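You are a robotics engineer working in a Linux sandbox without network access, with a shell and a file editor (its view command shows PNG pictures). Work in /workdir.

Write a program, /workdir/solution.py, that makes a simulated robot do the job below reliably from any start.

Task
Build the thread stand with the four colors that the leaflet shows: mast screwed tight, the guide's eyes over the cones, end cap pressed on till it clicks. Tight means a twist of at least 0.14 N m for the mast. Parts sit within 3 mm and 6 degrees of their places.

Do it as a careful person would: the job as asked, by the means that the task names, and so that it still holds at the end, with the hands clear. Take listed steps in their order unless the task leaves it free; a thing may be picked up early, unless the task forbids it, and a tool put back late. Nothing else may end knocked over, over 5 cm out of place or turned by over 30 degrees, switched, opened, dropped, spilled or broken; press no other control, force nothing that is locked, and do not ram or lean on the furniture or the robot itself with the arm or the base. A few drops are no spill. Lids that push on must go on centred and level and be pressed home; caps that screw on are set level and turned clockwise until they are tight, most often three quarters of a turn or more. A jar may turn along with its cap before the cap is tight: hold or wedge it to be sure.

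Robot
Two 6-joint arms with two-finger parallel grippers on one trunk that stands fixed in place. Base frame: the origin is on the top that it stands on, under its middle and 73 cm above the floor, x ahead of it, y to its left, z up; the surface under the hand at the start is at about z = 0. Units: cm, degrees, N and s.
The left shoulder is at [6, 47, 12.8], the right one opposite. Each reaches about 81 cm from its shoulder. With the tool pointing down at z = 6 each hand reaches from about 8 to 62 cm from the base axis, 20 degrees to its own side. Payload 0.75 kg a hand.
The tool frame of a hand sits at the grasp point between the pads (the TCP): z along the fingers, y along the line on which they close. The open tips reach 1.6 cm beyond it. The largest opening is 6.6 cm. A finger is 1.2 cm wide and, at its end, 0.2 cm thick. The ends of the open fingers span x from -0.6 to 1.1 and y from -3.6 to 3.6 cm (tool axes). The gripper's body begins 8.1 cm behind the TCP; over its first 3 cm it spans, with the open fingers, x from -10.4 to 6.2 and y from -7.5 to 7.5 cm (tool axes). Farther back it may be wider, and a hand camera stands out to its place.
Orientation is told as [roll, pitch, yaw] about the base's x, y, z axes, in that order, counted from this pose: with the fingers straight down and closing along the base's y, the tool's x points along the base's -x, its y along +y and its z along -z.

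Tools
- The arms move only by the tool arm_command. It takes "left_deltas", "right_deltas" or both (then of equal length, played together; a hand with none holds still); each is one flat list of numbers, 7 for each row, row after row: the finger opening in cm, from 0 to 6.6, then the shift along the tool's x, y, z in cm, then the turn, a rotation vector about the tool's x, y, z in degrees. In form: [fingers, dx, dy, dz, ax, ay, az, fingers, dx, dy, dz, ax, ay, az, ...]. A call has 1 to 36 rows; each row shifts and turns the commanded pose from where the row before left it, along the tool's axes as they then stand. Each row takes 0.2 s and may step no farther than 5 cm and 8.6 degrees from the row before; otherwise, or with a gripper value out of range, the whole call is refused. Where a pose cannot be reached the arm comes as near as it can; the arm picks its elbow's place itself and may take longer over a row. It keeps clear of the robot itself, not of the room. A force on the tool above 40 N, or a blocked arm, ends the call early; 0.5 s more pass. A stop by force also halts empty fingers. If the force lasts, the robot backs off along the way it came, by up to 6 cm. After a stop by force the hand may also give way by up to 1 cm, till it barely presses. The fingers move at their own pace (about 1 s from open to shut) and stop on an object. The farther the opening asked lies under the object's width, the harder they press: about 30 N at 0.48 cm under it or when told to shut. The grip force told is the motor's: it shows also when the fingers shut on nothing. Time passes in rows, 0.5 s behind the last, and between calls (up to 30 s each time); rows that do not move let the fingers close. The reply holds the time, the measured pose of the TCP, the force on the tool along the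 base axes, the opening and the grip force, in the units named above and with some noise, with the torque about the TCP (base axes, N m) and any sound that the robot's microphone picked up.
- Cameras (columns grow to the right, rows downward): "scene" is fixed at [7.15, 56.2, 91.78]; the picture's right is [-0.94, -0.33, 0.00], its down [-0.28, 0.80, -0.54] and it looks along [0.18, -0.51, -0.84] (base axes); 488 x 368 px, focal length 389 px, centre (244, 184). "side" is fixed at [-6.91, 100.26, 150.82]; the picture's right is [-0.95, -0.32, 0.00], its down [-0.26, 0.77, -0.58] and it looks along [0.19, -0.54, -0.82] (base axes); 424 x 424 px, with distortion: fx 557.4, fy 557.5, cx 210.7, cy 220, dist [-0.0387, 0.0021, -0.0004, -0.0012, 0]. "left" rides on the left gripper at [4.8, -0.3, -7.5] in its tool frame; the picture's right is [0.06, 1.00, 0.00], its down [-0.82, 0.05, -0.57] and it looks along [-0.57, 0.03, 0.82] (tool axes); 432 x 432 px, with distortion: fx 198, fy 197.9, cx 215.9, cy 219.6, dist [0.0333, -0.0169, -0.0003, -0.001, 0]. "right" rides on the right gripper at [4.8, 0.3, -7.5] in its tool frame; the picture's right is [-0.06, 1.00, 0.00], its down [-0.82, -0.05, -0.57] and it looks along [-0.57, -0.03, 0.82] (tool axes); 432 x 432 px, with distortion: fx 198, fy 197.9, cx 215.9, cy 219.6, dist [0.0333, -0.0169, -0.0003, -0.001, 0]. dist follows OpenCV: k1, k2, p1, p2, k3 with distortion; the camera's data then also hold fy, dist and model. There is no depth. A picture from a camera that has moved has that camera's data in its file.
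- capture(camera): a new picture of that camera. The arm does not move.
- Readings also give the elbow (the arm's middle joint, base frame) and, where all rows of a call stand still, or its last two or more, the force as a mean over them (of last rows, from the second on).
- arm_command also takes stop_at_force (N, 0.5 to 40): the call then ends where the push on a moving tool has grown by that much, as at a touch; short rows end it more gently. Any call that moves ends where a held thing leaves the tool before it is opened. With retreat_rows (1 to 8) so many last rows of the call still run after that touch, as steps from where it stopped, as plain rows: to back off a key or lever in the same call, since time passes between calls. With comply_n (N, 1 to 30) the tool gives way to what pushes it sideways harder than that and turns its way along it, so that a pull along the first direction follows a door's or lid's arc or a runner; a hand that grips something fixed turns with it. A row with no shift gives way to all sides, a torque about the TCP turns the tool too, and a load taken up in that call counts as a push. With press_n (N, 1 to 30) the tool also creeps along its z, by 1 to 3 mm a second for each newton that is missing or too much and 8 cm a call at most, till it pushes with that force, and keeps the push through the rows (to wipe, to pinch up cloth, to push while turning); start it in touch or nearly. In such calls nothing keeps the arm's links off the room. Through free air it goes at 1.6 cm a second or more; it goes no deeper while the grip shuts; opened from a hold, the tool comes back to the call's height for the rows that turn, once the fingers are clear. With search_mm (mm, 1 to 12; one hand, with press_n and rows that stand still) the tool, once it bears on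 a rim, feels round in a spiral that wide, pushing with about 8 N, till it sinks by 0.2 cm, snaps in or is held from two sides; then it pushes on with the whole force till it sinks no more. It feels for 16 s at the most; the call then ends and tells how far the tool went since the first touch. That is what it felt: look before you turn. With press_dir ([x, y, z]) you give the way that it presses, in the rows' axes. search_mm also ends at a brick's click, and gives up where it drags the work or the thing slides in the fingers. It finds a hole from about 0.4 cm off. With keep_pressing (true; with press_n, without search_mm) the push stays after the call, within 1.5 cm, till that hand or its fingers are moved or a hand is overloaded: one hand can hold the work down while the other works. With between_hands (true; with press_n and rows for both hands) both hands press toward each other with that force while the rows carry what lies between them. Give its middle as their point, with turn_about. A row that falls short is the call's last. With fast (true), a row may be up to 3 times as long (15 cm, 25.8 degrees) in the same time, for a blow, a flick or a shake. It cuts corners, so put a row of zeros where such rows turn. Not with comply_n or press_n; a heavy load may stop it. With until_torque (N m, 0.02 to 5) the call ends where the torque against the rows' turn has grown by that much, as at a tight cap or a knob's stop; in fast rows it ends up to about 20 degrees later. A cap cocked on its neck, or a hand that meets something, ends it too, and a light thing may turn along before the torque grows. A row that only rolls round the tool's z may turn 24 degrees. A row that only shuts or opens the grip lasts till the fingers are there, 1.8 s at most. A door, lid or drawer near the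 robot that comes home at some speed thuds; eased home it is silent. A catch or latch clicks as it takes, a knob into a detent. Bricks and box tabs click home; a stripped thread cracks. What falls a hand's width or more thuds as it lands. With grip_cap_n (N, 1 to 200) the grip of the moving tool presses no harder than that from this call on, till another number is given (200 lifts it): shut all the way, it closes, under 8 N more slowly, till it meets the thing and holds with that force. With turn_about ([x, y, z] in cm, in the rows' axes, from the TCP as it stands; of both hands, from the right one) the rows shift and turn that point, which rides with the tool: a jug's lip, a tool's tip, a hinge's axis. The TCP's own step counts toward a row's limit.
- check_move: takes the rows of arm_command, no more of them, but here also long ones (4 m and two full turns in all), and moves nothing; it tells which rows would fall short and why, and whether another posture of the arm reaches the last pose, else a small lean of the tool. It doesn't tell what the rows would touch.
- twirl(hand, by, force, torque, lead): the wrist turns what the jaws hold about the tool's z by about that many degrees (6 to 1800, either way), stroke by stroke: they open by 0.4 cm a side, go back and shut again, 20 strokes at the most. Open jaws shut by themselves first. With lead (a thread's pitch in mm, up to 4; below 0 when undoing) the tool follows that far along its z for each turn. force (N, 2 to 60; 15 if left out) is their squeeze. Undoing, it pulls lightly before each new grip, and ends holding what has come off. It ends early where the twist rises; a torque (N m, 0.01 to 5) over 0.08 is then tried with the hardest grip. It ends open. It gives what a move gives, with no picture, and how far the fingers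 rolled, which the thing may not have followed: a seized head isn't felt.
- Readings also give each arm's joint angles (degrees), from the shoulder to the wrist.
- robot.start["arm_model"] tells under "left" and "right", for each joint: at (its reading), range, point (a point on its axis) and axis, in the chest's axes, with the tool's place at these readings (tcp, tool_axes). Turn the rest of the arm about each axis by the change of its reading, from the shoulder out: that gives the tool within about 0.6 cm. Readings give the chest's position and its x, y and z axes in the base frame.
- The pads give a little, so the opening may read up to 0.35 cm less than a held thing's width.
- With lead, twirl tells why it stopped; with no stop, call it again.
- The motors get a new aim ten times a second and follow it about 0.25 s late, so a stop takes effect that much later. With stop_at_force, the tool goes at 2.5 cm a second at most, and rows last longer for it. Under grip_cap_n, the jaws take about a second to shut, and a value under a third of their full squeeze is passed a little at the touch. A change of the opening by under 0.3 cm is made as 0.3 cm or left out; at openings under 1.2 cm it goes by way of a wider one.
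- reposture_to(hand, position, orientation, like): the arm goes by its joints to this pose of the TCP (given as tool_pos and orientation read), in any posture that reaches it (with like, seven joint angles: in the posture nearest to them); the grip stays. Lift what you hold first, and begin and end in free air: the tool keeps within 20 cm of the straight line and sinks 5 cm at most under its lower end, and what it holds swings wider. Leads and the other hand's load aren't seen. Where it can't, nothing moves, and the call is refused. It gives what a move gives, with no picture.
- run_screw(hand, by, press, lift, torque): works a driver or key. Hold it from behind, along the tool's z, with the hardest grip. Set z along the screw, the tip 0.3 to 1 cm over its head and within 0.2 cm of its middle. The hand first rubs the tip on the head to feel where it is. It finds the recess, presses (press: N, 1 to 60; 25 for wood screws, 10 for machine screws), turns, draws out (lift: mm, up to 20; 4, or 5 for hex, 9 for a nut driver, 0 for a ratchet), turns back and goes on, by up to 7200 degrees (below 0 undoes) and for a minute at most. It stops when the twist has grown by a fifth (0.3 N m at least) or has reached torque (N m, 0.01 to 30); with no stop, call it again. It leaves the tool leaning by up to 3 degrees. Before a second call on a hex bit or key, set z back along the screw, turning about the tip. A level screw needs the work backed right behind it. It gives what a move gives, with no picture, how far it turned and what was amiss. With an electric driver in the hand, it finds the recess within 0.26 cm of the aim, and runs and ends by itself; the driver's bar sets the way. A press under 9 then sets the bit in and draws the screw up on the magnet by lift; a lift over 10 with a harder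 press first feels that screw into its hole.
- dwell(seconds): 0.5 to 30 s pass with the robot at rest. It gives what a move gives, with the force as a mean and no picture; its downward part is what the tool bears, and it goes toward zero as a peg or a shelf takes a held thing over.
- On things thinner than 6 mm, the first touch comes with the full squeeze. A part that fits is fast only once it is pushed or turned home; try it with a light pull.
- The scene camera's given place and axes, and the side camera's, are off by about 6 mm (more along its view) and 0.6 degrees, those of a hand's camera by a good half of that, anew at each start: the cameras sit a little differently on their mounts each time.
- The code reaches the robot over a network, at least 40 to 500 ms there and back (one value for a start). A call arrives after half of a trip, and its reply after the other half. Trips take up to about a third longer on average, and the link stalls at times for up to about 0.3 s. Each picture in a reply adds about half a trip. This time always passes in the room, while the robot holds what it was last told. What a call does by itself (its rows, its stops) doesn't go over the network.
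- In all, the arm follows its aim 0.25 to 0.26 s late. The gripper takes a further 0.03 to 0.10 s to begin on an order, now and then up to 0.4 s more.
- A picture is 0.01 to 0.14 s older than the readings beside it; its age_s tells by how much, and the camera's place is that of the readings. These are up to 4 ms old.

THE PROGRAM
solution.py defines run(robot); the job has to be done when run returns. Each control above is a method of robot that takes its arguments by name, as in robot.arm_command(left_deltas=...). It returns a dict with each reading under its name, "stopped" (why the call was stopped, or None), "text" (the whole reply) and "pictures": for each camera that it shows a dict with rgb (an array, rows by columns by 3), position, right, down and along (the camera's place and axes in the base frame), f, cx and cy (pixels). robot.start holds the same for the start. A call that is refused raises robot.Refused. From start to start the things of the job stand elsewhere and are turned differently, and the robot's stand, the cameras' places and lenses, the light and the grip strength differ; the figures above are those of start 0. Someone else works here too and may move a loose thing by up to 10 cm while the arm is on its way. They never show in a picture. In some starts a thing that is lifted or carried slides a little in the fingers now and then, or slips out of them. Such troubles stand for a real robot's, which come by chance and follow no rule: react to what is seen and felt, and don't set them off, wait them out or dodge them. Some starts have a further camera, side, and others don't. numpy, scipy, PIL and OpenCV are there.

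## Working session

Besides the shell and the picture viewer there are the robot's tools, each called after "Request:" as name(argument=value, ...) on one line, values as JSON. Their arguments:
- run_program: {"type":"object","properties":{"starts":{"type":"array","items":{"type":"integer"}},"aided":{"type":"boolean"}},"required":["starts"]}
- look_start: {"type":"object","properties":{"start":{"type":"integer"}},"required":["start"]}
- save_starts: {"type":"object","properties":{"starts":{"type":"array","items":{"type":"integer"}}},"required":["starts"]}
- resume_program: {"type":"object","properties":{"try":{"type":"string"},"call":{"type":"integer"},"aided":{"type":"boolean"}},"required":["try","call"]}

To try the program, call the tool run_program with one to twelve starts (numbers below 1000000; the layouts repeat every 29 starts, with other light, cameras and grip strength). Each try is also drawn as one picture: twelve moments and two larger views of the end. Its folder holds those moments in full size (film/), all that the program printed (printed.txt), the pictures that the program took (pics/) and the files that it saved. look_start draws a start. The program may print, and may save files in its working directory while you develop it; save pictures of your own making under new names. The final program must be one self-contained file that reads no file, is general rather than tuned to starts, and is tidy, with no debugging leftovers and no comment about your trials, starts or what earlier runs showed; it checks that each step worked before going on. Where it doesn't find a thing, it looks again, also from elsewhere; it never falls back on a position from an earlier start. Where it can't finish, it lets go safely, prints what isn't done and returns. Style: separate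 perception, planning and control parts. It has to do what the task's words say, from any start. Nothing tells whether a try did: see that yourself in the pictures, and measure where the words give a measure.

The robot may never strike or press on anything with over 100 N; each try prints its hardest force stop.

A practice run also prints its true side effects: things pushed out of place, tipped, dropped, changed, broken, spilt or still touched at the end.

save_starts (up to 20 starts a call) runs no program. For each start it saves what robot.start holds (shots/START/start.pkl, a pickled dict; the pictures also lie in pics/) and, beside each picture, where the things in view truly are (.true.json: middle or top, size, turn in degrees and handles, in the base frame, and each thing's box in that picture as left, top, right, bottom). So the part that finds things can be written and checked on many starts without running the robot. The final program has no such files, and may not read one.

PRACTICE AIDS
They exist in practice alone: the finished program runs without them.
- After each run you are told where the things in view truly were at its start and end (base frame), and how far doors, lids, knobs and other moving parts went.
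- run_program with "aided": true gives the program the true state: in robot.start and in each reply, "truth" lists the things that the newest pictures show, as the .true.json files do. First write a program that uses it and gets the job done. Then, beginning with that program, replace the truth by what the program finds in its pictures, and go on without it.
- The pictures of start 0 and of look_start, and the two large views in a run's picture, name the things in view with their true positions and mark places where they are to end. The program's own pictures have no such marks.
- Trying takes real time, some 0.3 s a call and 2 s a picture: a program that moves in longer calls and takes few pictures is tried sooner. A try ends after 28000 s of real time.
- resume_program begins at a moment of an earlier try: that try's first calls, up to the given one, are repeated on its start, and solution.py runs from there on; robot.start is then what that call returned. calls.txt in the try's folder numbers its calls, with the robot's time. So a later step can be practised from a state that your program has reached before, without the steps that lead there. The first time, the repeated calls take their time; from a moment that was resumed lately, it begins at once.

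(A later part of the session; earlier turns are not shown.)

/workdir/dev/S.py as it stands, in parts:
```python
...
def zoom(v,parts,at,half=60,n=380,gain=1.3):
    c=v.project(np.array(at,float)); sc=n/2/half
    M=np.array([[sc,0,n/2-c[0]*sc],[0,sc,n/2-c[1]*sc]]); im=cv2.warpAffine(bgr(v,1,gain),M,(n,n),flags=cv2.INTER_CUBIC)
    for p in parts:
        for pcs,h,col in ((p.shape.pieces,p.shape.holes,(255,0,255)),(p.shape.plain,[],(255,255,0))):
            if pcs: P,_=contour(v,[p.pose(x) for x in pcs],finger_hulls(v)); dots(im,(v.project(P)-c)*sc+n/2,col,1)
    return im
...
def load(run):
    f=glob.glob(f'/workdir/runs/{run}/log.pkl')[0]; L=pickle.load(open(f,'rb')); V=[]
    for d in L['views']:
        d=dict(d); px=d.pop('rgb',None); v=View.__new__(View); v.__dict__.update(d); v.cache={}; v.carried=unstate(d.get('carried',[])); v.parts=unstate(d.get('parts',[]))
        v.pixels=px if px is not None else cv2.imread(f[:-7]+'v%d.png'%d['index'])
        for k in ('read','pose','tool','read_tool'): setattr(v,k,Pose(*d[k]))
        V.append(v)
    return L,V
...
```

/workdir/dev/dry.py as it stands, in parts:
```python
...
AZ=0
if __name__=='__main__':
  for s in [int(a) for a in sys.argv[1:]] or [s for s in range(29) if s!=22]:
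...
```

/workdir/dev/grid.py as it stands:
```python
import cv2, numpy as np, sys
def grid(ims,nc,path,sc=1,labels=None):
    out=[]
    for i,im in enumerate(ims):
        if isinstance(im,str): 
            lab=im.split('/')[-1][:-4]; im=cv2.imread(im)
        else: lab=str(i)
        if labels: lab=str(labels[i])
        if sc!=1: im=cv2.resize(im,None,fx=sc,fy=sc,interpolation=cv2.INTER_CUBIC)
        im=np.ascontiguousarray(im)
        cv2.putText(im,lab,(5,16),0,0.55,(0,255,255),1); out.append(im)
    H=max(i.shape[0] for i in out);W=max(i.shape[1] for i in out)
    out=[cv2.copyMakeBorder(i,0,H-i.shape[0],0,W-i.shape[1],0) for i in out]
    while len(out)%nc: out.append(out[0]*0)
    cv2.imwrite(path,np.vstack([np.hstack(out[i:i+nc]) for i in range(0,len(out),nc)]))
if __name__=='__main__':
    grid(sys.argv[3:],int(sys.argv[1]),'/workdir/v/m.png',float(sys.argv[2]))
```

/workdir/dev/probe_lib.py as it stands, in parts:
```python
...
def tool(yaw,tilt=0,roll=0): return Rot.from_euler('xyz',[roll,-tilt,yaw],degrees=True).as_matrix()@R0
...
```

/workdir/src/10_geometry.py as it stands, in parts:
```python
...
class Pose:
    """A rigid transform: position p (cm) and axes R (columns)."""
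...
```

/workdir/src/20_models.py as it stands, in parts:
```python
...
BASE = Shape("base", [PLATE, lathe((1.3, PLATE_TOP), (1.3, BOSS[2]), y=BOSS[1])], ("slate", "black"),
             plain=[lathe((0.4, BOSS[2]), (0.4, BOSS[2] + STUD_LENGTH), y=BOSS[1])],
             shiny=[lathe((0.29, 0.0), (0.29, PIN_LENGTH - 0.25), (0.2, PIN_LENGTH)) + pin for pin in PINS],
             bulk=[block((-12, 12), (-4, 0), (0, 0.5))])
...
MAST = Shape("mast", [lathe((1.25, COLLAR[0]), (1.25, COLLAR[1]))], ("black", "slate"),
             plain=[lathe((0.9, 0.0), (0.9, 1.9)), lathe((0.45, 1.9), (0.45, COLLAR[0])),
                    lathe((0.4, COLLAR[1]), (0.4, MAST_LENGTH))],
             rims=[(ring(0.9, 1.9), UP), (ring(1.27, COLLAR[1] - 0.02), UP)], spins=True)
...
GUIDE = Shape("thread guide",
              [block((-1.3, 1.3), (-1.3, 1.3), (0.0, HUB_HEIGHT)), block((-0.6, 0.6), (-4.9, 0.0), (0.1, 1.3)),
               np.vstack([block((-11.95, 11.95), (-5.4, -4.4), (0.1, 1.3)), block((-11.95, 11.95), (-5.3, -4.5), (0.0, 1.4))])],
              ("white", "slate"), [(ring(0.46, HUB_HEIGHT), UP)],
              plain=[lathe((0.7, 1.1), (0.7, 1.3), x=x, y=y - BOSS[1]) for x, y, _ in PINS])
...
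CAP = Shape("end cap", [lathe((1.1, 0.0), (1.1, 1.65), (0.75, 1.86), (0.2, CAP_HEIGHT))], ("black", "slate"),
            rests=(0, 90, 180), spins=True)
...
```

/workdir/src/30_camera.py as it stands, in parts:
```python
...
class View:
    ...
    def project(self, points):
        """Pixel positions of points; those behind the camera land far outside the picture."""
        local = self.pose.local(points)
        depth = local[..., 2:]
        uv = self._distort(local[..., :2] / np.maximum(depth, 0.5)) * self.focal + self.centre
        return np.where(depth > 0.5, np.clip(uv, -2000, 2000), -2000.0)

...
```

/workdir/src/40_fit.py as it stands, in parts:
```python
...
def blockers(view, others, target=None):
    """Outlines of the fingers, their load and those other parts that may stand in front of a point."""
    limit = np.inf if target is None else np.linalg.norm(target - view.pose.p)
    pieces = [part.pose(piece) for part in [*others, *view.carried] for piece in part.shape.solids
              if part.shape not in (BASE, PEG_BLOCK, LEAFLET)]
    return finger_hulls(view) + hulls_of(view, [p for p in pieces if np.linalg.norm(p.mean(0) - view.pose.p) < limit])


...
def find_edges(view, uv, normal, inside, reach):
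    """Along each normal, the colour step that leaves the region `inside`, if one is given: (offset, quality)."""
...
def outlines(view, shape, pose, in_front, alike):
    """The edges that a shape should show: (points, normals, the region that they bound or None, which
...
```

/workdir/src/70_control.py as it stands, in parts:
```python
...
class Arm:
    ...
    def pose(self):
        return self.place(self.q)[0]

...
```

View /workdir/v/m.png

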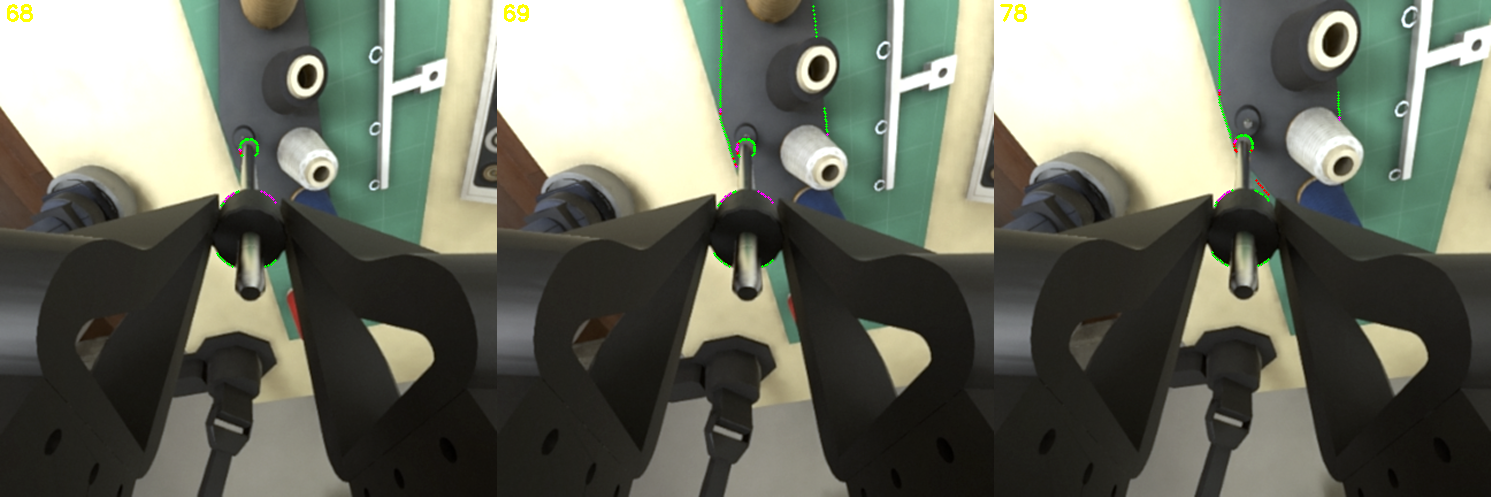

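```bash
cd /workdir/dev && cat > t85.py <<'E'
from S import *
# zoomed pictures with fit marks round the foot of the held mast: RUN:i,j
def zmark(v,parts,at,half,n=380,gain=2.0,mark=True):
    im=zoom(v,[],at,half,n,gain); c=v.project(np.array(at,float)); sc=n/2/half; carried=v.carried
    for p in (parts+carried) if mark else []:
        if p.shape not in (BASE,MAST,GUIDE,CAP): continue
        others=[q for q in parts if q is not p]; v.carried=[] if p in carried else carried
        for P,nr,ins,ex in outlines(v,p.shape,p.pose,blockers(v,others,None if p.shape is BASE else p.pose(p.shape.pieces[0].mean(0))),[]):
            uv=v.project(P); off,q=find_edges(v,uv,nr,ins,2); ok=(abs(off)<1)&(q>.3)
            for m,col in ((ok,(0,255,0)),(~ok&(q>.3),(0,0,255)),(q<=.3,(255,0,255))):
                for u in uv[m]: cv2.circle(im,tuple(np.round((u-c)*sc+n/2).astype(int)),1,col,-1)
    v.carried=carried
    return im
def after(L,v):
    for name,idx,old,new in L['fits']:
        if idx==[v.index]:
            for p in v.parts:
                if p.shape.name==name and np.linalg.norm(p.pose.p-old[0])<1.5: p.pose=Pose(*new)
    return v.parts
if __name__=='__main__':
  ims=[]; half=int(sys.argv[1])
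  for a in sys.argv[2:]:
    run,idx=a.split(':'); L,V=load(run)
    for i in map(int,idx.split(',')):
        v=V[i]; P=after(L,v); at=v.carried[0].pose([0,0,3]) if v.carried else v.tool([0,0,6])
        im=np.vstack([zmark(v,P,at,half,mark=False),zmark(v,P,at,half)]); cv2.putText(im,str(i),(5,20),0,.7,(0,0,255),2); ims.append(im)
  cv2.imwrite('/workdir/v/m.png',np.hstack(ims))
E
python3 t85.py 50 034_start5:68,76,77,78
```

```text
(no output)
```

View /workdir/v/m.png

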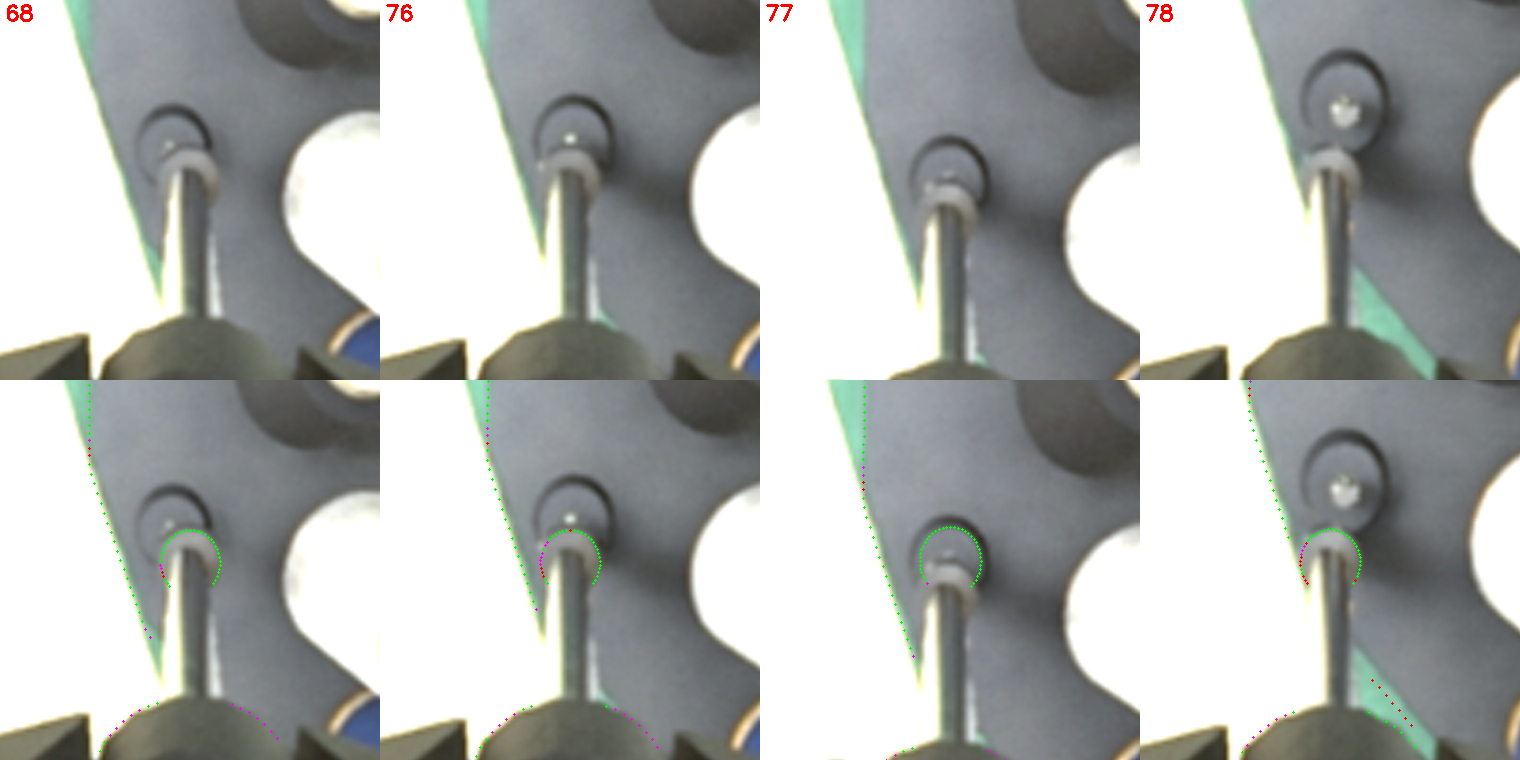

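```bash
cd /workdir && wc -l src/*.py && cat src/85_job.py
```

```text
    14 src/00_head.py
   165 src/10_geometry.py
   156 src/20_models.py
   370 src/30_camera.py
   176 src/40_fit.py
   187 src/50_find.py
   152 src/55_room.py
   147 src/60_space.py
   299 src/65_plan.py
   168 src/70_control.py
   191 src/80_worker.py
   249 src/85_job.py
    18 src/90_run.py
  2292 total
# ======================================================================================
# Control: the assembly
# ======================================================================================
TIGHT = 0.27  # N m as read at the wrist, with its friction; the mast needs 0.14
FEELING_STEP = 0.22
ALIGNED = 1.6  # degrees between the guide's bar and the row of cones


def has_slid(before, after):
    """Whether two poses of a held part differ by more than their measuring does."""
    change = before.inverse() @ after
    return abs(change.p[2]) > 0.4 or change.tilt > 6


class Assembler(Worker):
    """Fits the parts to the base."""

    def aim(self, arm, step):
        """Looks at the load and at what it goes onto: its pose on the seat, as this arm reckons places."""
        room, hover, view, support = self.room, arm.pose, self.look(arm), self.room.one(step.support)
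        for turn, shift in enumerate(peeks(self.space(arm), view, support)):
            if turn or shift.any():
                self.slide(arm, hover, hover.shifted(shift))
                view = self.look(arm)
            if step.support is not BASE:
                room.refit(room.one(BASE), [view])
            if room.refit(support, [view]):
                break
        else:
            raise Trouble(f"the {step.support.name} is not where it was")
        seat = Pose(support.pose(step.on_support), room.one(BASE).pose.R)
        seat, held = arm.pose @ view.tool.inverse() @ seat, arm.pose @ arm.load.pose
        return Pose(seat.p, swing(held.axis, seat.axis) @ held.R) if step.shape.spins else seat

    def feel(self, arm, top, up, play):
        """Lowers the load in small steps, keeping its foot centred, past the tool pose `top` at which it
        meets its pin. Returns whether it went on, and how far off centre it was when it last went freely."""
        foot, q = arm.load.pose.p, arm.solve(top)
        if q is None:
            raise Trouble("the pin is out of reach")
        down = arm.steer(q, foot) @ -up
        self.hands.follow({arm: np.array([arm.q, q - HOVER * down, q - 1.0 * down])}, 1.0)
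        lag, pauses, miss = 0.0, 5, arm.pose(foot) - top(foot)
        while lag < (0.25 if miss @ up < 0.12 else 0.7) and miss @ up > -0.5:
            height, side = miss @ up, miss - up * (miss @ up)
            if lag < 0.1 or height > 0.12:
                offset = side
            pause = pauses > 0 and np.linalg.norm(side) > 0.65 * play and 0.02 < height < 0.4
            pauses, step = pauses - pause, 0.0 if pause else FEELING_STEP
            self.hands.nudge(arm, -side - up * step, foot)
            miss = arm.pose(foot) - top(foot)
            sunk = height - miss @ up
            lag = 0.0 if sunk > 0.6 * FEELING_STEP else max(0.0, lag + 0.73 * step - sunk)
        return miss @ up <= -0.5, offset

    def lower(self, arm, seat):
        """Takes a load that has gone onto its pin down to its seat; tells whether it got there."""
        before = arm.load.pose
        self.look(arm)
        if arm.load.doubted or has_slid(before, arm.load.pose):
            return False
        side = seat.local(arm.pose(before.p))[:2]
        self.slide(arm, seat @ Pose((*side, -0.3)) @ before.inverse(), speed=0.9, free=False)
        return seat.local(arm.pose(before.p))[2] < 0.8

    def press(self, arm, down):
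        """Presses the load home with a growing force; tells whether it clicked."""
        q = arm.q
        for force in range(3, 34, 3):
            if self.clicked():
                break
            self.hands.send({arm: arm.rows([q + arm.bend(q, down * force)]) + arm.still(2)})
        return self.clicked()

    def clicked(self):
        return "snap" in self.hands.heard or "click" in self.hands.heard

    def start_thread(self, arm):
        """Turns the mast that has just been set on its stud, so that the thread holds it upright."""
        mast = arm.pose @ arm.load.pose
        tools = strokes(Space(self.room, arm, arm.opening), mast.shifted(-0.15 * mast.axis), arm.load.pose.inverse())[0]
        if len(tools) > 1:
            self.hands.follow({arm: np.array([arm.solve(tool) for tool in tools[:17]])}, 3.0, free=False, until_torque=0.1)

    def insert(self, arm, step, tool):
        """Puts the load on its seat, feeling round for the pin if it misses, unless it slides in the fingers."""
        handling, up, planned = step.handling, self.room.one(BASE).pose.axis, arm.load.pose
        high = tool.shifted(up * (handling.entry + 2 * HOVER))
        self.travel(arm, high if self.space(arm).posture(high) is not None else high.shifted(-up * HOVER))
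        search, self.hands.heard = Search(handling.play), ""
        for _ in range(20):
            seat, aimed = self.aim(arm, step), search.likeliest()
            if arm.load.doubted or has_slid(planned, arm.load.pose):
                return
            top = (seat @ arm.load.pose.inverse()).shifted(aimed + up * handling.entry)
            on, offset = self.feel(arm, top, up, handling.play)
            if on and self.lower(arm, seat) and (step.shape is not CAP or self.press(arm, -up)):
                break
            search.missed(aimed + offset)
            self.slide(arm, arm.pose.shifted(up * (HOVER + (top.p - arm.pose.p) @ up)), speed=1.0)
        else:
            raise Trouble(f"the {step.shape.name} does not go onto its pin")
        if step.shape is MAST:
            self.start_thread(arm)
        base = self.room.one(BASE)
        view = self.release(arm, Pose(self.room.one(step.support).pose(step.on_support), seat.R))
        self.room.refit(base, [view])

    def seated(self, step):
        """Whether the step's part is on its seat; from then on it moves with the base."""
        base = self.room.one(BASE).pose
        for part in self.room.all(step.shape):
            if step.accepts(base, part.pose) and (step.shape is not CAP or self.clicked()):
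                part.seat = base.inverse() @ part.pose
                return True
        return False

    def fit(self, step):
        """Brings a part to its seat, from wherever it lies or is held."""
        for _ in range(8):
            if self.seated(step):
                return
            if not any(arm.load for arm in self.arms):
                if step.shape is CAP:
                    self.inspect(self.room.one(CAP))
                planner = Planner(self.room, self.arms, step)
                part, *how = planner.grasp()
                self.pick(part, *how, planner.lift(part.pose))
            for arm in [arm for arm in self.arms if arm.load]:
                self.park(self.hands.other(arm))
                planner, hold = Planner(self.room, self.arms, step), held(arm.load, arm.width)
                tool, final = (planner.aside(arm, hold), False) if arm.load.doubted else planner.destination(arm, hold)
                if final:
                    self.insert(arm, step, tool)
                else:
                    self.put_down(arm, tool)
        raise Trouble(f"the {step.shape.name} does not sit right")

    def tighten(self, arm, path):
        """Turns on in small steps with the hardest grip; tells whether the mast got tight."""
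        twists = []
        for q in joint_steps(path, 2)[1:]:
            self.hands.send({arm: arm.rows([q]) + arm.still(2)})
            twists.append(-arm.torque @ arm.pose.axis)
            if twists[-1] >= TIGHT or sum(twist > 0.7 * TIGHT for twist in twists) >= 4:
                return True
            if len(twists) >= 8 and max(twists[-3:]) < 0.1:
                break
        return False

    def screw(self):
        """Turns the mast home stroke by stroke with a light grip, then tight with a hard one."""
        room, hands = self.room, self.hands
        mast, base = room.one(MAST), room.one(BASE)
        arm, hold = screwing_plan(room, self.arms, mast)
        self.park(hands.other(arm))
        arm.grip, space = hold.wide, Space(room, arm, hold.wide, ignore=mast)
        tools = stroke(space, mast.pose, hold.pose)
        self.travel(arm, space.backed(tools[len(tools) // 2]))
        view = self.look(arm)
        if not (room.refit(base, [view]) and room.refit(mast, [view])):
            raise Trouble("the mast is not where it was")
        axis = arm.pose @ view.tool.inverse() @ thread_axis(base.pose, mast.pose)
        tools = stroke(space, axis, hold.pose)
        path = np.array([arm.solve(tool) for tool in tools])
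        at, turned, snug, tight = len(tools) // 2, 0, False, False
        self.slide(arm, tools[at])
        while not tight and turned < 9 * 360:
            hands.follow({arm: np.vstack([arm.q, path[at::-1]])}, 4.2)
            self.settle(arm, tools[0], 0.12)
            hands.set_grip(arm, 0, grip_cap_n=200 if snug else 12)
            if abs(arm.opening - hold.width) > 0.7:
                raise Trouble("the fingers did not close on the mast as they should")
            own = path - path[0] + arm.q
            if snug:
                tight = snug = self.tighten(arm, own)
            else:
                snug = hands.follow({arm: own}, 4.2, free=False, until_torque=0.1)
            at = int(joint_distance(path, arm.q).argmin())
            turned += 10 * at
            hands.relax(arm)
            hands.set_grip(arm, hold.wide, grip_cap_n=200)
            arm.resume()
        self.back_off(arm)
        room.place(mast, base.pose @ Pose(BOSS + UP * MAST_SEATED))
        view = self.look(arm)
        if not (room.refit(base, [view]) and room.refit(mast, [view]) and tight):
            raise Trouble("the mast does not get tight")

    def align_guide(self):
        """Checks that the guide's eyes are over the cones. If not, the fingers shut where its bar should be."""
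        room, hands = self.room, self.hands
        guide, base = room.one(GUIDE), room.one(BASE)
        arm, hold = bar_plan(room, self.arms, guide)
        self.park(hands.other(arm))
        arm.grip = hold.wide
        self.travel(arm, self.space(arm).backed(guide.pose @ hold.pose))
        for tolerance in (ALIGNED, ALIGNED, ALIGNED, 2 * ALIGNED):
            view = self.look(arm)
            room.refit(base, [view])
            if not room.refit(guide, [view]):
                raise Trouble("the thread guide is not where it was")
            if abs(guide.seat.yaw) < tolerance:
                return
            tool = arm.pose @ view.tool.inverse() @ guide.pose @ flat_pose(0, 0, 0, -guide.seat.yaw) @ hold.pose
            self.slide(arm, tool)
            self.settle(arm, tool, 0.1)
            hands.set_grip(arm, 0, grip_cap_n=8)
            hands.set_grip(arm, hold.wide, grip_cap_n=200)
            self.back_off(arm)
        raise Trouble("the guide's eyes are not over the cones")

    def do(self, step):
        self.fit(step)
        if step.shape is MAST:
            self.screw()
        elif step.shape is CAP:
            self.align_guide()

    def read_leaflet(self):
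        """Surveys the table until all parts are found and the leaflet's colours are plain."""
        views = self.first_survey()
        for turn in range(1, 5):
            leaflets = self.room.all(LEAFLET)
            colours = read_colours(views, leaflets[0].pose, self.room.parts) if leaflets else None
            if colours and (turn > 2 or all(len(self.room.all(shape)) >= count for shape, count in INVENTORY.items())):
                return colours
            views = views + self.survey(turn)
        raise Trouble("the leaflet can't be read")

    def persist(self, step, troubles):
        """Does a step; after trouble it looks over the table and takes the step up from what it sees."""
        for attempt in range(6):
            try:
                if attempt:
                    self.recover()
                    self.survey(attempt - 1, step)
                return self.do(step)
            except troubles as trouble:
                print(f"{step.shape.name}: {trouble}")
        raise Trouble(f"gave up on the {step.shape.name}")

    def clear_hands(self, step):
        """Sets down what is still held for a step, and parks both arms."""
        self.recover()
        for arm in [arm for arm in self.arms if arm.load]:
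            self.put_down(arm, Planner(self.room, self.arms, step).aside(arm, held(arm.load, arm.width)))
        for arm in sorted(self.arms, key=lambda arm: abs(arm.pose.p[1])):
            self.park(arm)
```

```bash
cd /workdir && cat src/55_room.py src/80_worker.py
```

```text
# ======================================================================================
# Perception: keeping track of the room
# ======================================================================================
INVENTORY = {LEAFLET: 1, BASE: 1, PEG_BLOCK: 1, MAST: 1,
             **{CONES[colour]: 1 for colour in ("red", "beige", "blue", "black", "white")},
             HOLDER: 4, GUIDE: 1, CAP: 1}
WIDE_SEARCH = (12, 8, 5, 3, 2)


def contrast(view, shape, pose):
    """How much more of a shape's materials shows just inside its outline than just outside."""
    points, normals = contour(view, [pose(piece) for piece in shape.pieces], finger_hulls(view), spacing=8)
    across = view.project(points)[:, None] + normals[:, None] * np.array([[-12], [-6], [6], [12]])
    return np.sum(sample(view.share(*shape.materials), across) @ [1, 1, -1, -1]) / (len(points) + 5)


def likely_slips(view, shape, prior, pads):
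    """The poses into which a held part has most likely slid or pivoted."""
    along, closing = view.tool.R.T[:2]
    pivots = [0] if shape is MAST else range(-100, 101, 10)
    poses = [prior.shifted(along * side - prior.axis * sink).turned(closing * pivot, pads)
             for pivot in pivots for sink in np.arange(-1.0, 4.1, 0.5) for side in (-1, -0.5, 0, 0.5, 1)]
    poses.sort(key=lambda pose: -contrast(view, shape, pose))
    if shape is MAST:
        return [pose.turned(closing * pivot, pads) for pose in poses[:2] for pivot in range(-30, 31, 2)]
    return poses[:20]


def leanings(shape, pose):
    """A pose and, for the mast, those into which it tips on its foot while it is not screwed on."""
    leans = np.vstack([ring(lean, 0.0, count=int(2.2 * lean)) for lean in (3, 6, 9, 12)]) if shape is MAST else []
    return [pose] + [pose.turned(lean) for lean in leans]


def fit_load(view, load, others):
    """Finds a held part in the hand's picture; it may have slid or pivoted between the pads."""
    prior, pads = view.tool @ load.pose, view.tool([0, 0, 1.1])
    spread = (3, 3, 0.01, 1, 1, 0.3) if load.shape is MAST else (3, 3, 3, 0.3, 0.3, 0.3)
    starts = [prior] + [prior.turned(turn, pads) for turn in ring(1.0, 0.0, count=4) if load.shape is MAST]
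    fit = best_fit(fit_pose([view], load.shape, prior, spread, others, start=start) for start in starts)
    if fit.share < 0.75:
        wide = best_fit(fit_pose([view], load.shape, start, spread, others, WIDE_SEARCH)
                        for start in likely_slips(view, load.shape, prior, pads))
        fit = wide if wide.holds(0.68) and wide.grade > fit.grade + 0.1 else fit
    if fit.holds(0.45, 20):
        load.pose = view.tool.inverse() @ fit.pose
    view.carried = [Part(load.shape, view.tool @ load.pose)]
    return fit.holds(0.45, 20)


class Room:
    """The board and the parts that lie about or are fitted to the base."""

    def __init__(self, calibration):
        self.calibration, self.parts = calibration, []
        self.feet = [chain.shoulder for chain in calibration.chains.values()]

    @property
    def board(self):
        return self.calibration.board

    def all(self, shape):
        return [part for part in self.parts if part.shape is shape]

    def one(self, shape):
        for part in self.all(shape):
            return part
        raise Trouble(f"the {shape.name} is not in sight")

    def others(self, part):
        return [other for other in self.parts if other is not part]

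    def place(self, part, pose):
        part.pose = pose
        base = self.one(BASE)
        if part.seat:
            part.seat = base.pose.inverse() @ pose
        for other in self.parts:
            if other.seat:
                other.pose = base.pose @ other.seat

    def refit(self, part, views):
        """Follows a part in new views, first taking it that it rests as it did; tells whether it is there."""
        others = self.others(part)
        level = lies_level(part.shape, part.pose, self.board)
        tilt, height = (0.05, 0.03) if level else {BASE: (0.1, 0.05), GUIDE: (5.0, 0.2)}.get(part.shape, (1.0, 0.2))
        yaw = 0.05 if part.shape.spins and part.pose.tilt < 3 else 5
        prior = flat_pose(*part.pose.p, part.pose.yaw) if level and part.pose.tilt < 3 else part.pose
        fit = fit_pose(views, part.shape, prior, (tilt, tilt, yaw, 1, 1, height), others)
        if not fit.holds(0.8, 15):
            tilt = 3 if part.shape in (BASE, MAST) else 6
            wide = best_fit(fit_pose(views, part.shape, start, (tilt, tilt, 2 * yaw, 1.5, 1.5, 0.5), others, WIDE_SEARCH)
                            for start in leanings(part.shape, part.pose))
            fit = wide if wide.grade > fit.grade + 0.1 else fit
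            if not fit.holds():
                return False
        self.place(part, fit.pose)
        return True

    def check(self, view):
        """Raises Trouble if a loose part that should show in a view is gone."""
        for part in self.parts:
            if part.seat or part.doubted or part.shape in (LEAFLET, MAST) or np.linalg.norm(part.middle - view.pose.p) > 32:
                continue
            points = part.pose(part.shape.skin)
            seen = ~hidden(view, points, blockers(view, self.others(part), part.middle))
            if seen.mean() > 0.6 and sample(view.share(*part.shape.materials), view.project(points[seen])).mean() < 0.12:
                part.doubted = True
                raise Trouble(f"a {part.shape.name} is no longer where it was")

    def _confirm(self, part, views):
        near = [view for view in nearest_views(views, part.middle, 7) if np.linalg.norm(view.pose.p - part.middle) < 50]
        return part.seat or part.shape is LEAFLET or len(near) < 2 or self.refit(part, near)

    def _find_on_pin(self, views, shape, poses):
        """Adds a part that sits on a pin, in about one of these poses."""
        if any(flat_distance(part.pose.p, poses[0].p) < 2.5 for part in self.all(shape)):
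            return
        views, spread = nearest_views(views, poses[0](shape.pieces[0].mean(0)), 7), (3, 3, 2, 0.15, 0.15, 0.4)
        fit = best_fit(fit_pose(views, shape, pose, spread, self.parts, WIDE_SEARCH[1:])
                       for station in poses for pose in leanings(shape, station))
        if fit.holds(0.6):
            self.parts.append(Part(shape, fit.pose))

    def _find_base(self, chart):
        fitted = [part for part in self.parts if part.seat]
        self.parts = [part for part in self.parts if not part.seat]
        self.parts += [Part(BASE, fit.pose) for fit in find_parts(chart, self, BASE, 1)] + fitted
        if fitted:
            self.place(self.one(BASE), self.one(BASE).pose)

    def take_stock(self, views, held=(), step=None):
        """Keeps the parts that the views bear out and searches them for the rest. The part of the
        step that is under way may be on its pin."""
        def missing(shape):
            return INVENTORY[shape] - len(self.all(shape)) - held.count(shape)

        self.parts = [part for part in self.parts if self._confirm(part, views)]
        middle = self.board.p[1]
        chart = MaterialMap(views, (8, middle - 62), (72, middle + 62))
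        for shape in INVENTORY:
            if step and shape is step.shape and missing(shape):
                self._find_on_pin(views, shape, step.stations(self.one(BASE).pose))
            if not missing(shape):
                continue
            if shape is BASE:
                self._find_base(chart)
            elif shape is MAST:
                for block in self.all(PEG_BLOCK):
                    self._find_on_pin(views, MAST, [block.pose.raised(PEG_BLOCK_TOP)])
            else:
                self.parts += [Part(shape, fit.pose) for fit in find_parts(chart, self, shape, missing(shape))]
# ======================================================================================
# Control: looking, picking and placing
# ======================================================================================
# Tool poses (x, y, z, yaw, lean) of the left hand, mirrored for the right one, that overlook the table.
INNER_SURVEY = [(27, 17, 30, -35, 0), (31, 19, 30, -80, -12), (30, 24, 30, 100, 0)]
OUTER_SURVEY = [(26, 20, 30, 10, 15), (35, 30, 30, -20, -7), (36, 38, 31, 80, -5), (30, 47, 31, 30, -10),
                (38, 50, 30, -70, 12)]
PARKING = [(25, 36, 33, -20, 0), (24, 28, 35, -35, 0), (30, 44, 35, -10, 0), (32, 32, 38, -25, 0)]
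EMPTY = 0.4  # fingers shut farther than this hold nothing


def mirrored(arm, spot, shift=(0, 0, 0)):
    x, y, z, yaw, lean = spot
    side = 1 if arm.hand == "left" else -1
    return tool_pose(np.array([x, side * y, z]) + shift, side * yaw, lean)


class Worker:
    """Single moves of the hands among the parts."""

    def __init__(self, robot):
        self.hands = Hands(robot)
        self.arms, self.room = self.hands.arms, Room(self.hands.calibration)

    def space(self, arm):
        return Space(self.room, arm, max(arm.grip, arm.opening), arm.load, extra=[self.hands.other(arm).cloud()])

    def travel(self, arm, pose):
        space, goal = self.space(arm), arm.solve(pose)
        if goal is not None and space.gap(goal, low=True) > 0.3:
            for clearance, speed in ((3.5, 3.6), (1.5, 2.2)):
                path = space.route(arm.q, goal, clearance)
                if path is not None:
                    self.hands.follow({arm: path}, speed)
                    return
        raise Trouble(f"there is no free way for the {arm.hand} hand")

    def slide(self, arm, *poses, speed=2.0, free=True):
        """Moves along straight lines."""
        path = [arm.line(start, goal) for start, goal in zip((arm.pose,) + poses, poses)]
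        self.hands.follow({arm: np.vstack(path)}, speed, free)

    def settle(self, arm, pose, tolerance):
        """Brings the fingers to where a pose has them, within a tolerance sideways."""
        for _ in range(4):
            miss = pose.p - arm.pose.p
            if np.hypot(*miss[:2]) < tolerance and abs(miss[2]) < 0.2:
                return
            self.hands.nudge(arm, miss, (0, 0, 0))

    def park(self, arm):
        spots, space = [mirrored(arm, spot) for spot in PARKING], self.space(arm)
        if min(np.linalg.norm(arm.pose.p - spot.p) for spot in spots) > 2:
            self.travel(arm, max(spots, key=lambda spot: min(space.gap(arm.solve(spot)), 4.0)))

    def back_off(self, arm):
        space = self.space(arm)
        pose = space.backed(arm.pose) or space.backed(arm.pose, BACK_OFF / 2)
        if pose:
            self.slide(arm, pose, speed=1.6, free=False)
            arm.resume()

    def look(self, arm):
        view = self.hands.look(arm)
        if arm.load:
            if arm.opening < EMPTY:
                raise Trouble(f"the {arm.load.shape.name} has slipped out of the fingers")
            if fit_load(view, arm.load, self.room.parts):
                arm.width = arm.opening
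            arm.load.doubted = abs(arm.opening - arm.width) > 0.15
        self.room.check(view)
        return view

    def sweep(self, arms, spots, shift, take):
        """Pictures from survey poses, which lie above everything on the table."""
        views = []
        for spot in spots:
            self.hands.follow({arm: joint_path([arm.q, arm.solve(mirrored(arm, spot, shift))]) for arm in arms}, 4.2)
            views += [take(arm) for arm in arms]
        return views

    def first_survey(self):
        """Looks over the table, calibrates the arms on the board and finds the parts."""
        hands, calibration = self.hands, self.hands.calibration
        views = [hands.picture(arm) for arm in self.arms]
        hands.follow({arm: joint_path([arm.q, arm.q - [0, 10, 0, 0, 0, 0]]) for arm in self.arms})
        for shift in ((0, 0, 0), (2, 0, 2), (-2, 0, 1)):
            views += self.sweep(self.arms, INNER_SURVEY, np.array(shift), hands.picture)
            calibration.seed_board(views)
            views += self.sweep(self.arms, OUTER_SURVEY, shift + self.board_shift(), hands.picture)
            if calibration.solve(views) > 0.9:
                self.room.take_stock(views)
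                return views
        raise Trouble("the arms can't be calibrated on the board")

    def board_shift(self):
        return np.array([0.0, np.clip(self.room.board.p[1], -10, 10), 0.0])

    def survey(self, turn, step=None):
        """Looks over the table again with the empty hands, from other places for each turn."""
        arms = [arm for arm in self.arms if not arm.load]
        shift = np.array([(0, 0, 2), (3, 0, 2), (-2, 0, 3)][turn % 3])
        for arm in sorted(self.arms, key=lambda arm: abs(arm.pose.p[1])):
            self.park(arm)
        for arm in arms:
            arm.grip = FULL_OPENING
            self.travel(arm, mirrored(arm, INNER_SURVEY[0], shift))
        views = self.sweep(arms, INNER_SURVEY, shift, self.hands.look)
        views += self.sweep(arms, OUTER_SURVEY, shift + self.board_shift(), self.hands.look)
        self.room.take_stock(views, [arm.load.shape for arm in self.arms if arm.load], step)
        return views

    def inspect(self, part):
        """Tells from close by, and from several sides, how a small part lies."""
        arm = min(self.arms, key=lambda arm: flat_distance(arm.chain.shoulder, part.middle))
        self.park(self.hands.other(arm))
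        arm.grip, views = FULL_OPENING, []
        for pose in side_views(self.space(arm), part.middle):
            self.travel(arm, pose)
            views.append(self.look(arm))
        floor = np.r_[part.middle[:2], ground_height(self.room.board, part.middle)]
        self.room.parts.remove(part)
        fit = fit_resting(views, part.shape, [part.pose] + [pose.shifted(floor) for pose in rest_poses(part.shape)], self.room)
        if not fit.holds():
            raise Trouble(f"the {part.shape.name} is not where it was")
        part.pose = fit.pose
        self.room.parts.append(part)

    def pick(self, part, arm, hold, tool, lift):
        """Picks a part up, unless a last look shows that it has to be planned anew."""
        self.park(self.hands.other(arm))
        arm.grip, before = hold.wide, part.pose
        self.travel(arm, self.space(arm).backed(tool))
        if not self.room.refit(part, [self.look(arm)]):
            raise Trouble(f"the {part.shape.name} is not where it was")
        planned, tool = tool, part.pose @ before.inverse() @ tool
        if np.linalg.norm(tool.p - planned.p) > 1.0:
            return
        self.slide(arm, tool @ Pose((0, 0, -0.5)))
        self.settle(arm, tool, 0.18)
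        self.hands.set_grip(arm, 0)
        if abs(arm.opening - hold.width) > 0.7:
            raise Trouble(f"the fingers did not close on the {part.shape.name} as they should")
        self.take_over(arm, part)
        righted = arm.pose.turned(rotvec(swing(part.pose.axis, lift)) * (part.shape is MAST), part.pose.p)
        self.slide(arm, righted, righted.shifted(lift), speed=1.2)
        self.look(arm)

    def take_over(self, arm, part):
        self.room.parts.remove(part)
        arm.load, arm.width = Part(part.shape, arm.pose.inverse() @ part.pose), arm.opening

    def release(self, arm, pose):
        """Lets go of the load, which should come to rest at a pose, and sees where it is."""
        part = Part(arm.load.shape, pose)
        self.hands.relax(arm)
        arm.load = None
        self.room.parts.append(part)
        self.hands.set_grip(arm, arm.opening + 1.5)
        arm.resume()
        self.back_off(arm)
        view = self.look(arm)
        if not self.room.refit(part, [view]):
            raise Trouble(f"the {part.shape.name} is not where it was put")
        return view

    def put_down(self, arm, tool):
        self.travel(arm, tool.raised(LIFT))
        self.look(arm)
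        ground = ground_height(self.room.board, tool.p)
        tool = tool.raised(ground - (tool @ arm.load.pose)(arm.load.shape.corners)[:, 2].min())
        self.slide(arm, tool.raised(0.6))
        self.slide(arm, tool.raised(-0.35), speed=0.5, free=False)
        pose = arm.pose @ arm.load.pose
        self.release(arm, flat_pose(*pose.p[:2], ground, pose.yaw))

    def recover(self):
        """After trouble: forgets a load that is gone, opens empty hands and draws them clear."""
        self.hands.send({arm: arm.still() for arm in self.arms}, grip_cap_n=200)
        for arm in self.arms:
            if arm.opening < EMPTY:
                arm.load = None
            if not arm.load and arm.grip == 0:
                self.hands.relax(arm)
                self.hands.set_grip(arm, arm.opening + 2)
            if arm.load and self.space(arm).gap(arm.q) < 1:
                poses = [arm.pose.raised(height) for height in np.arange(0, HANDLING[arm.load.shape].entry + 1.5, 0.5)]
                self.slide(arm, [pose for pose in poses if arm.solve(pose) is not None][-1], speed=1.2, free=False)
            elif not arm.load and self.space(arm).gap(arm.q) < 2.5:
                self.back_off(arm)
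            arm.resume()
```

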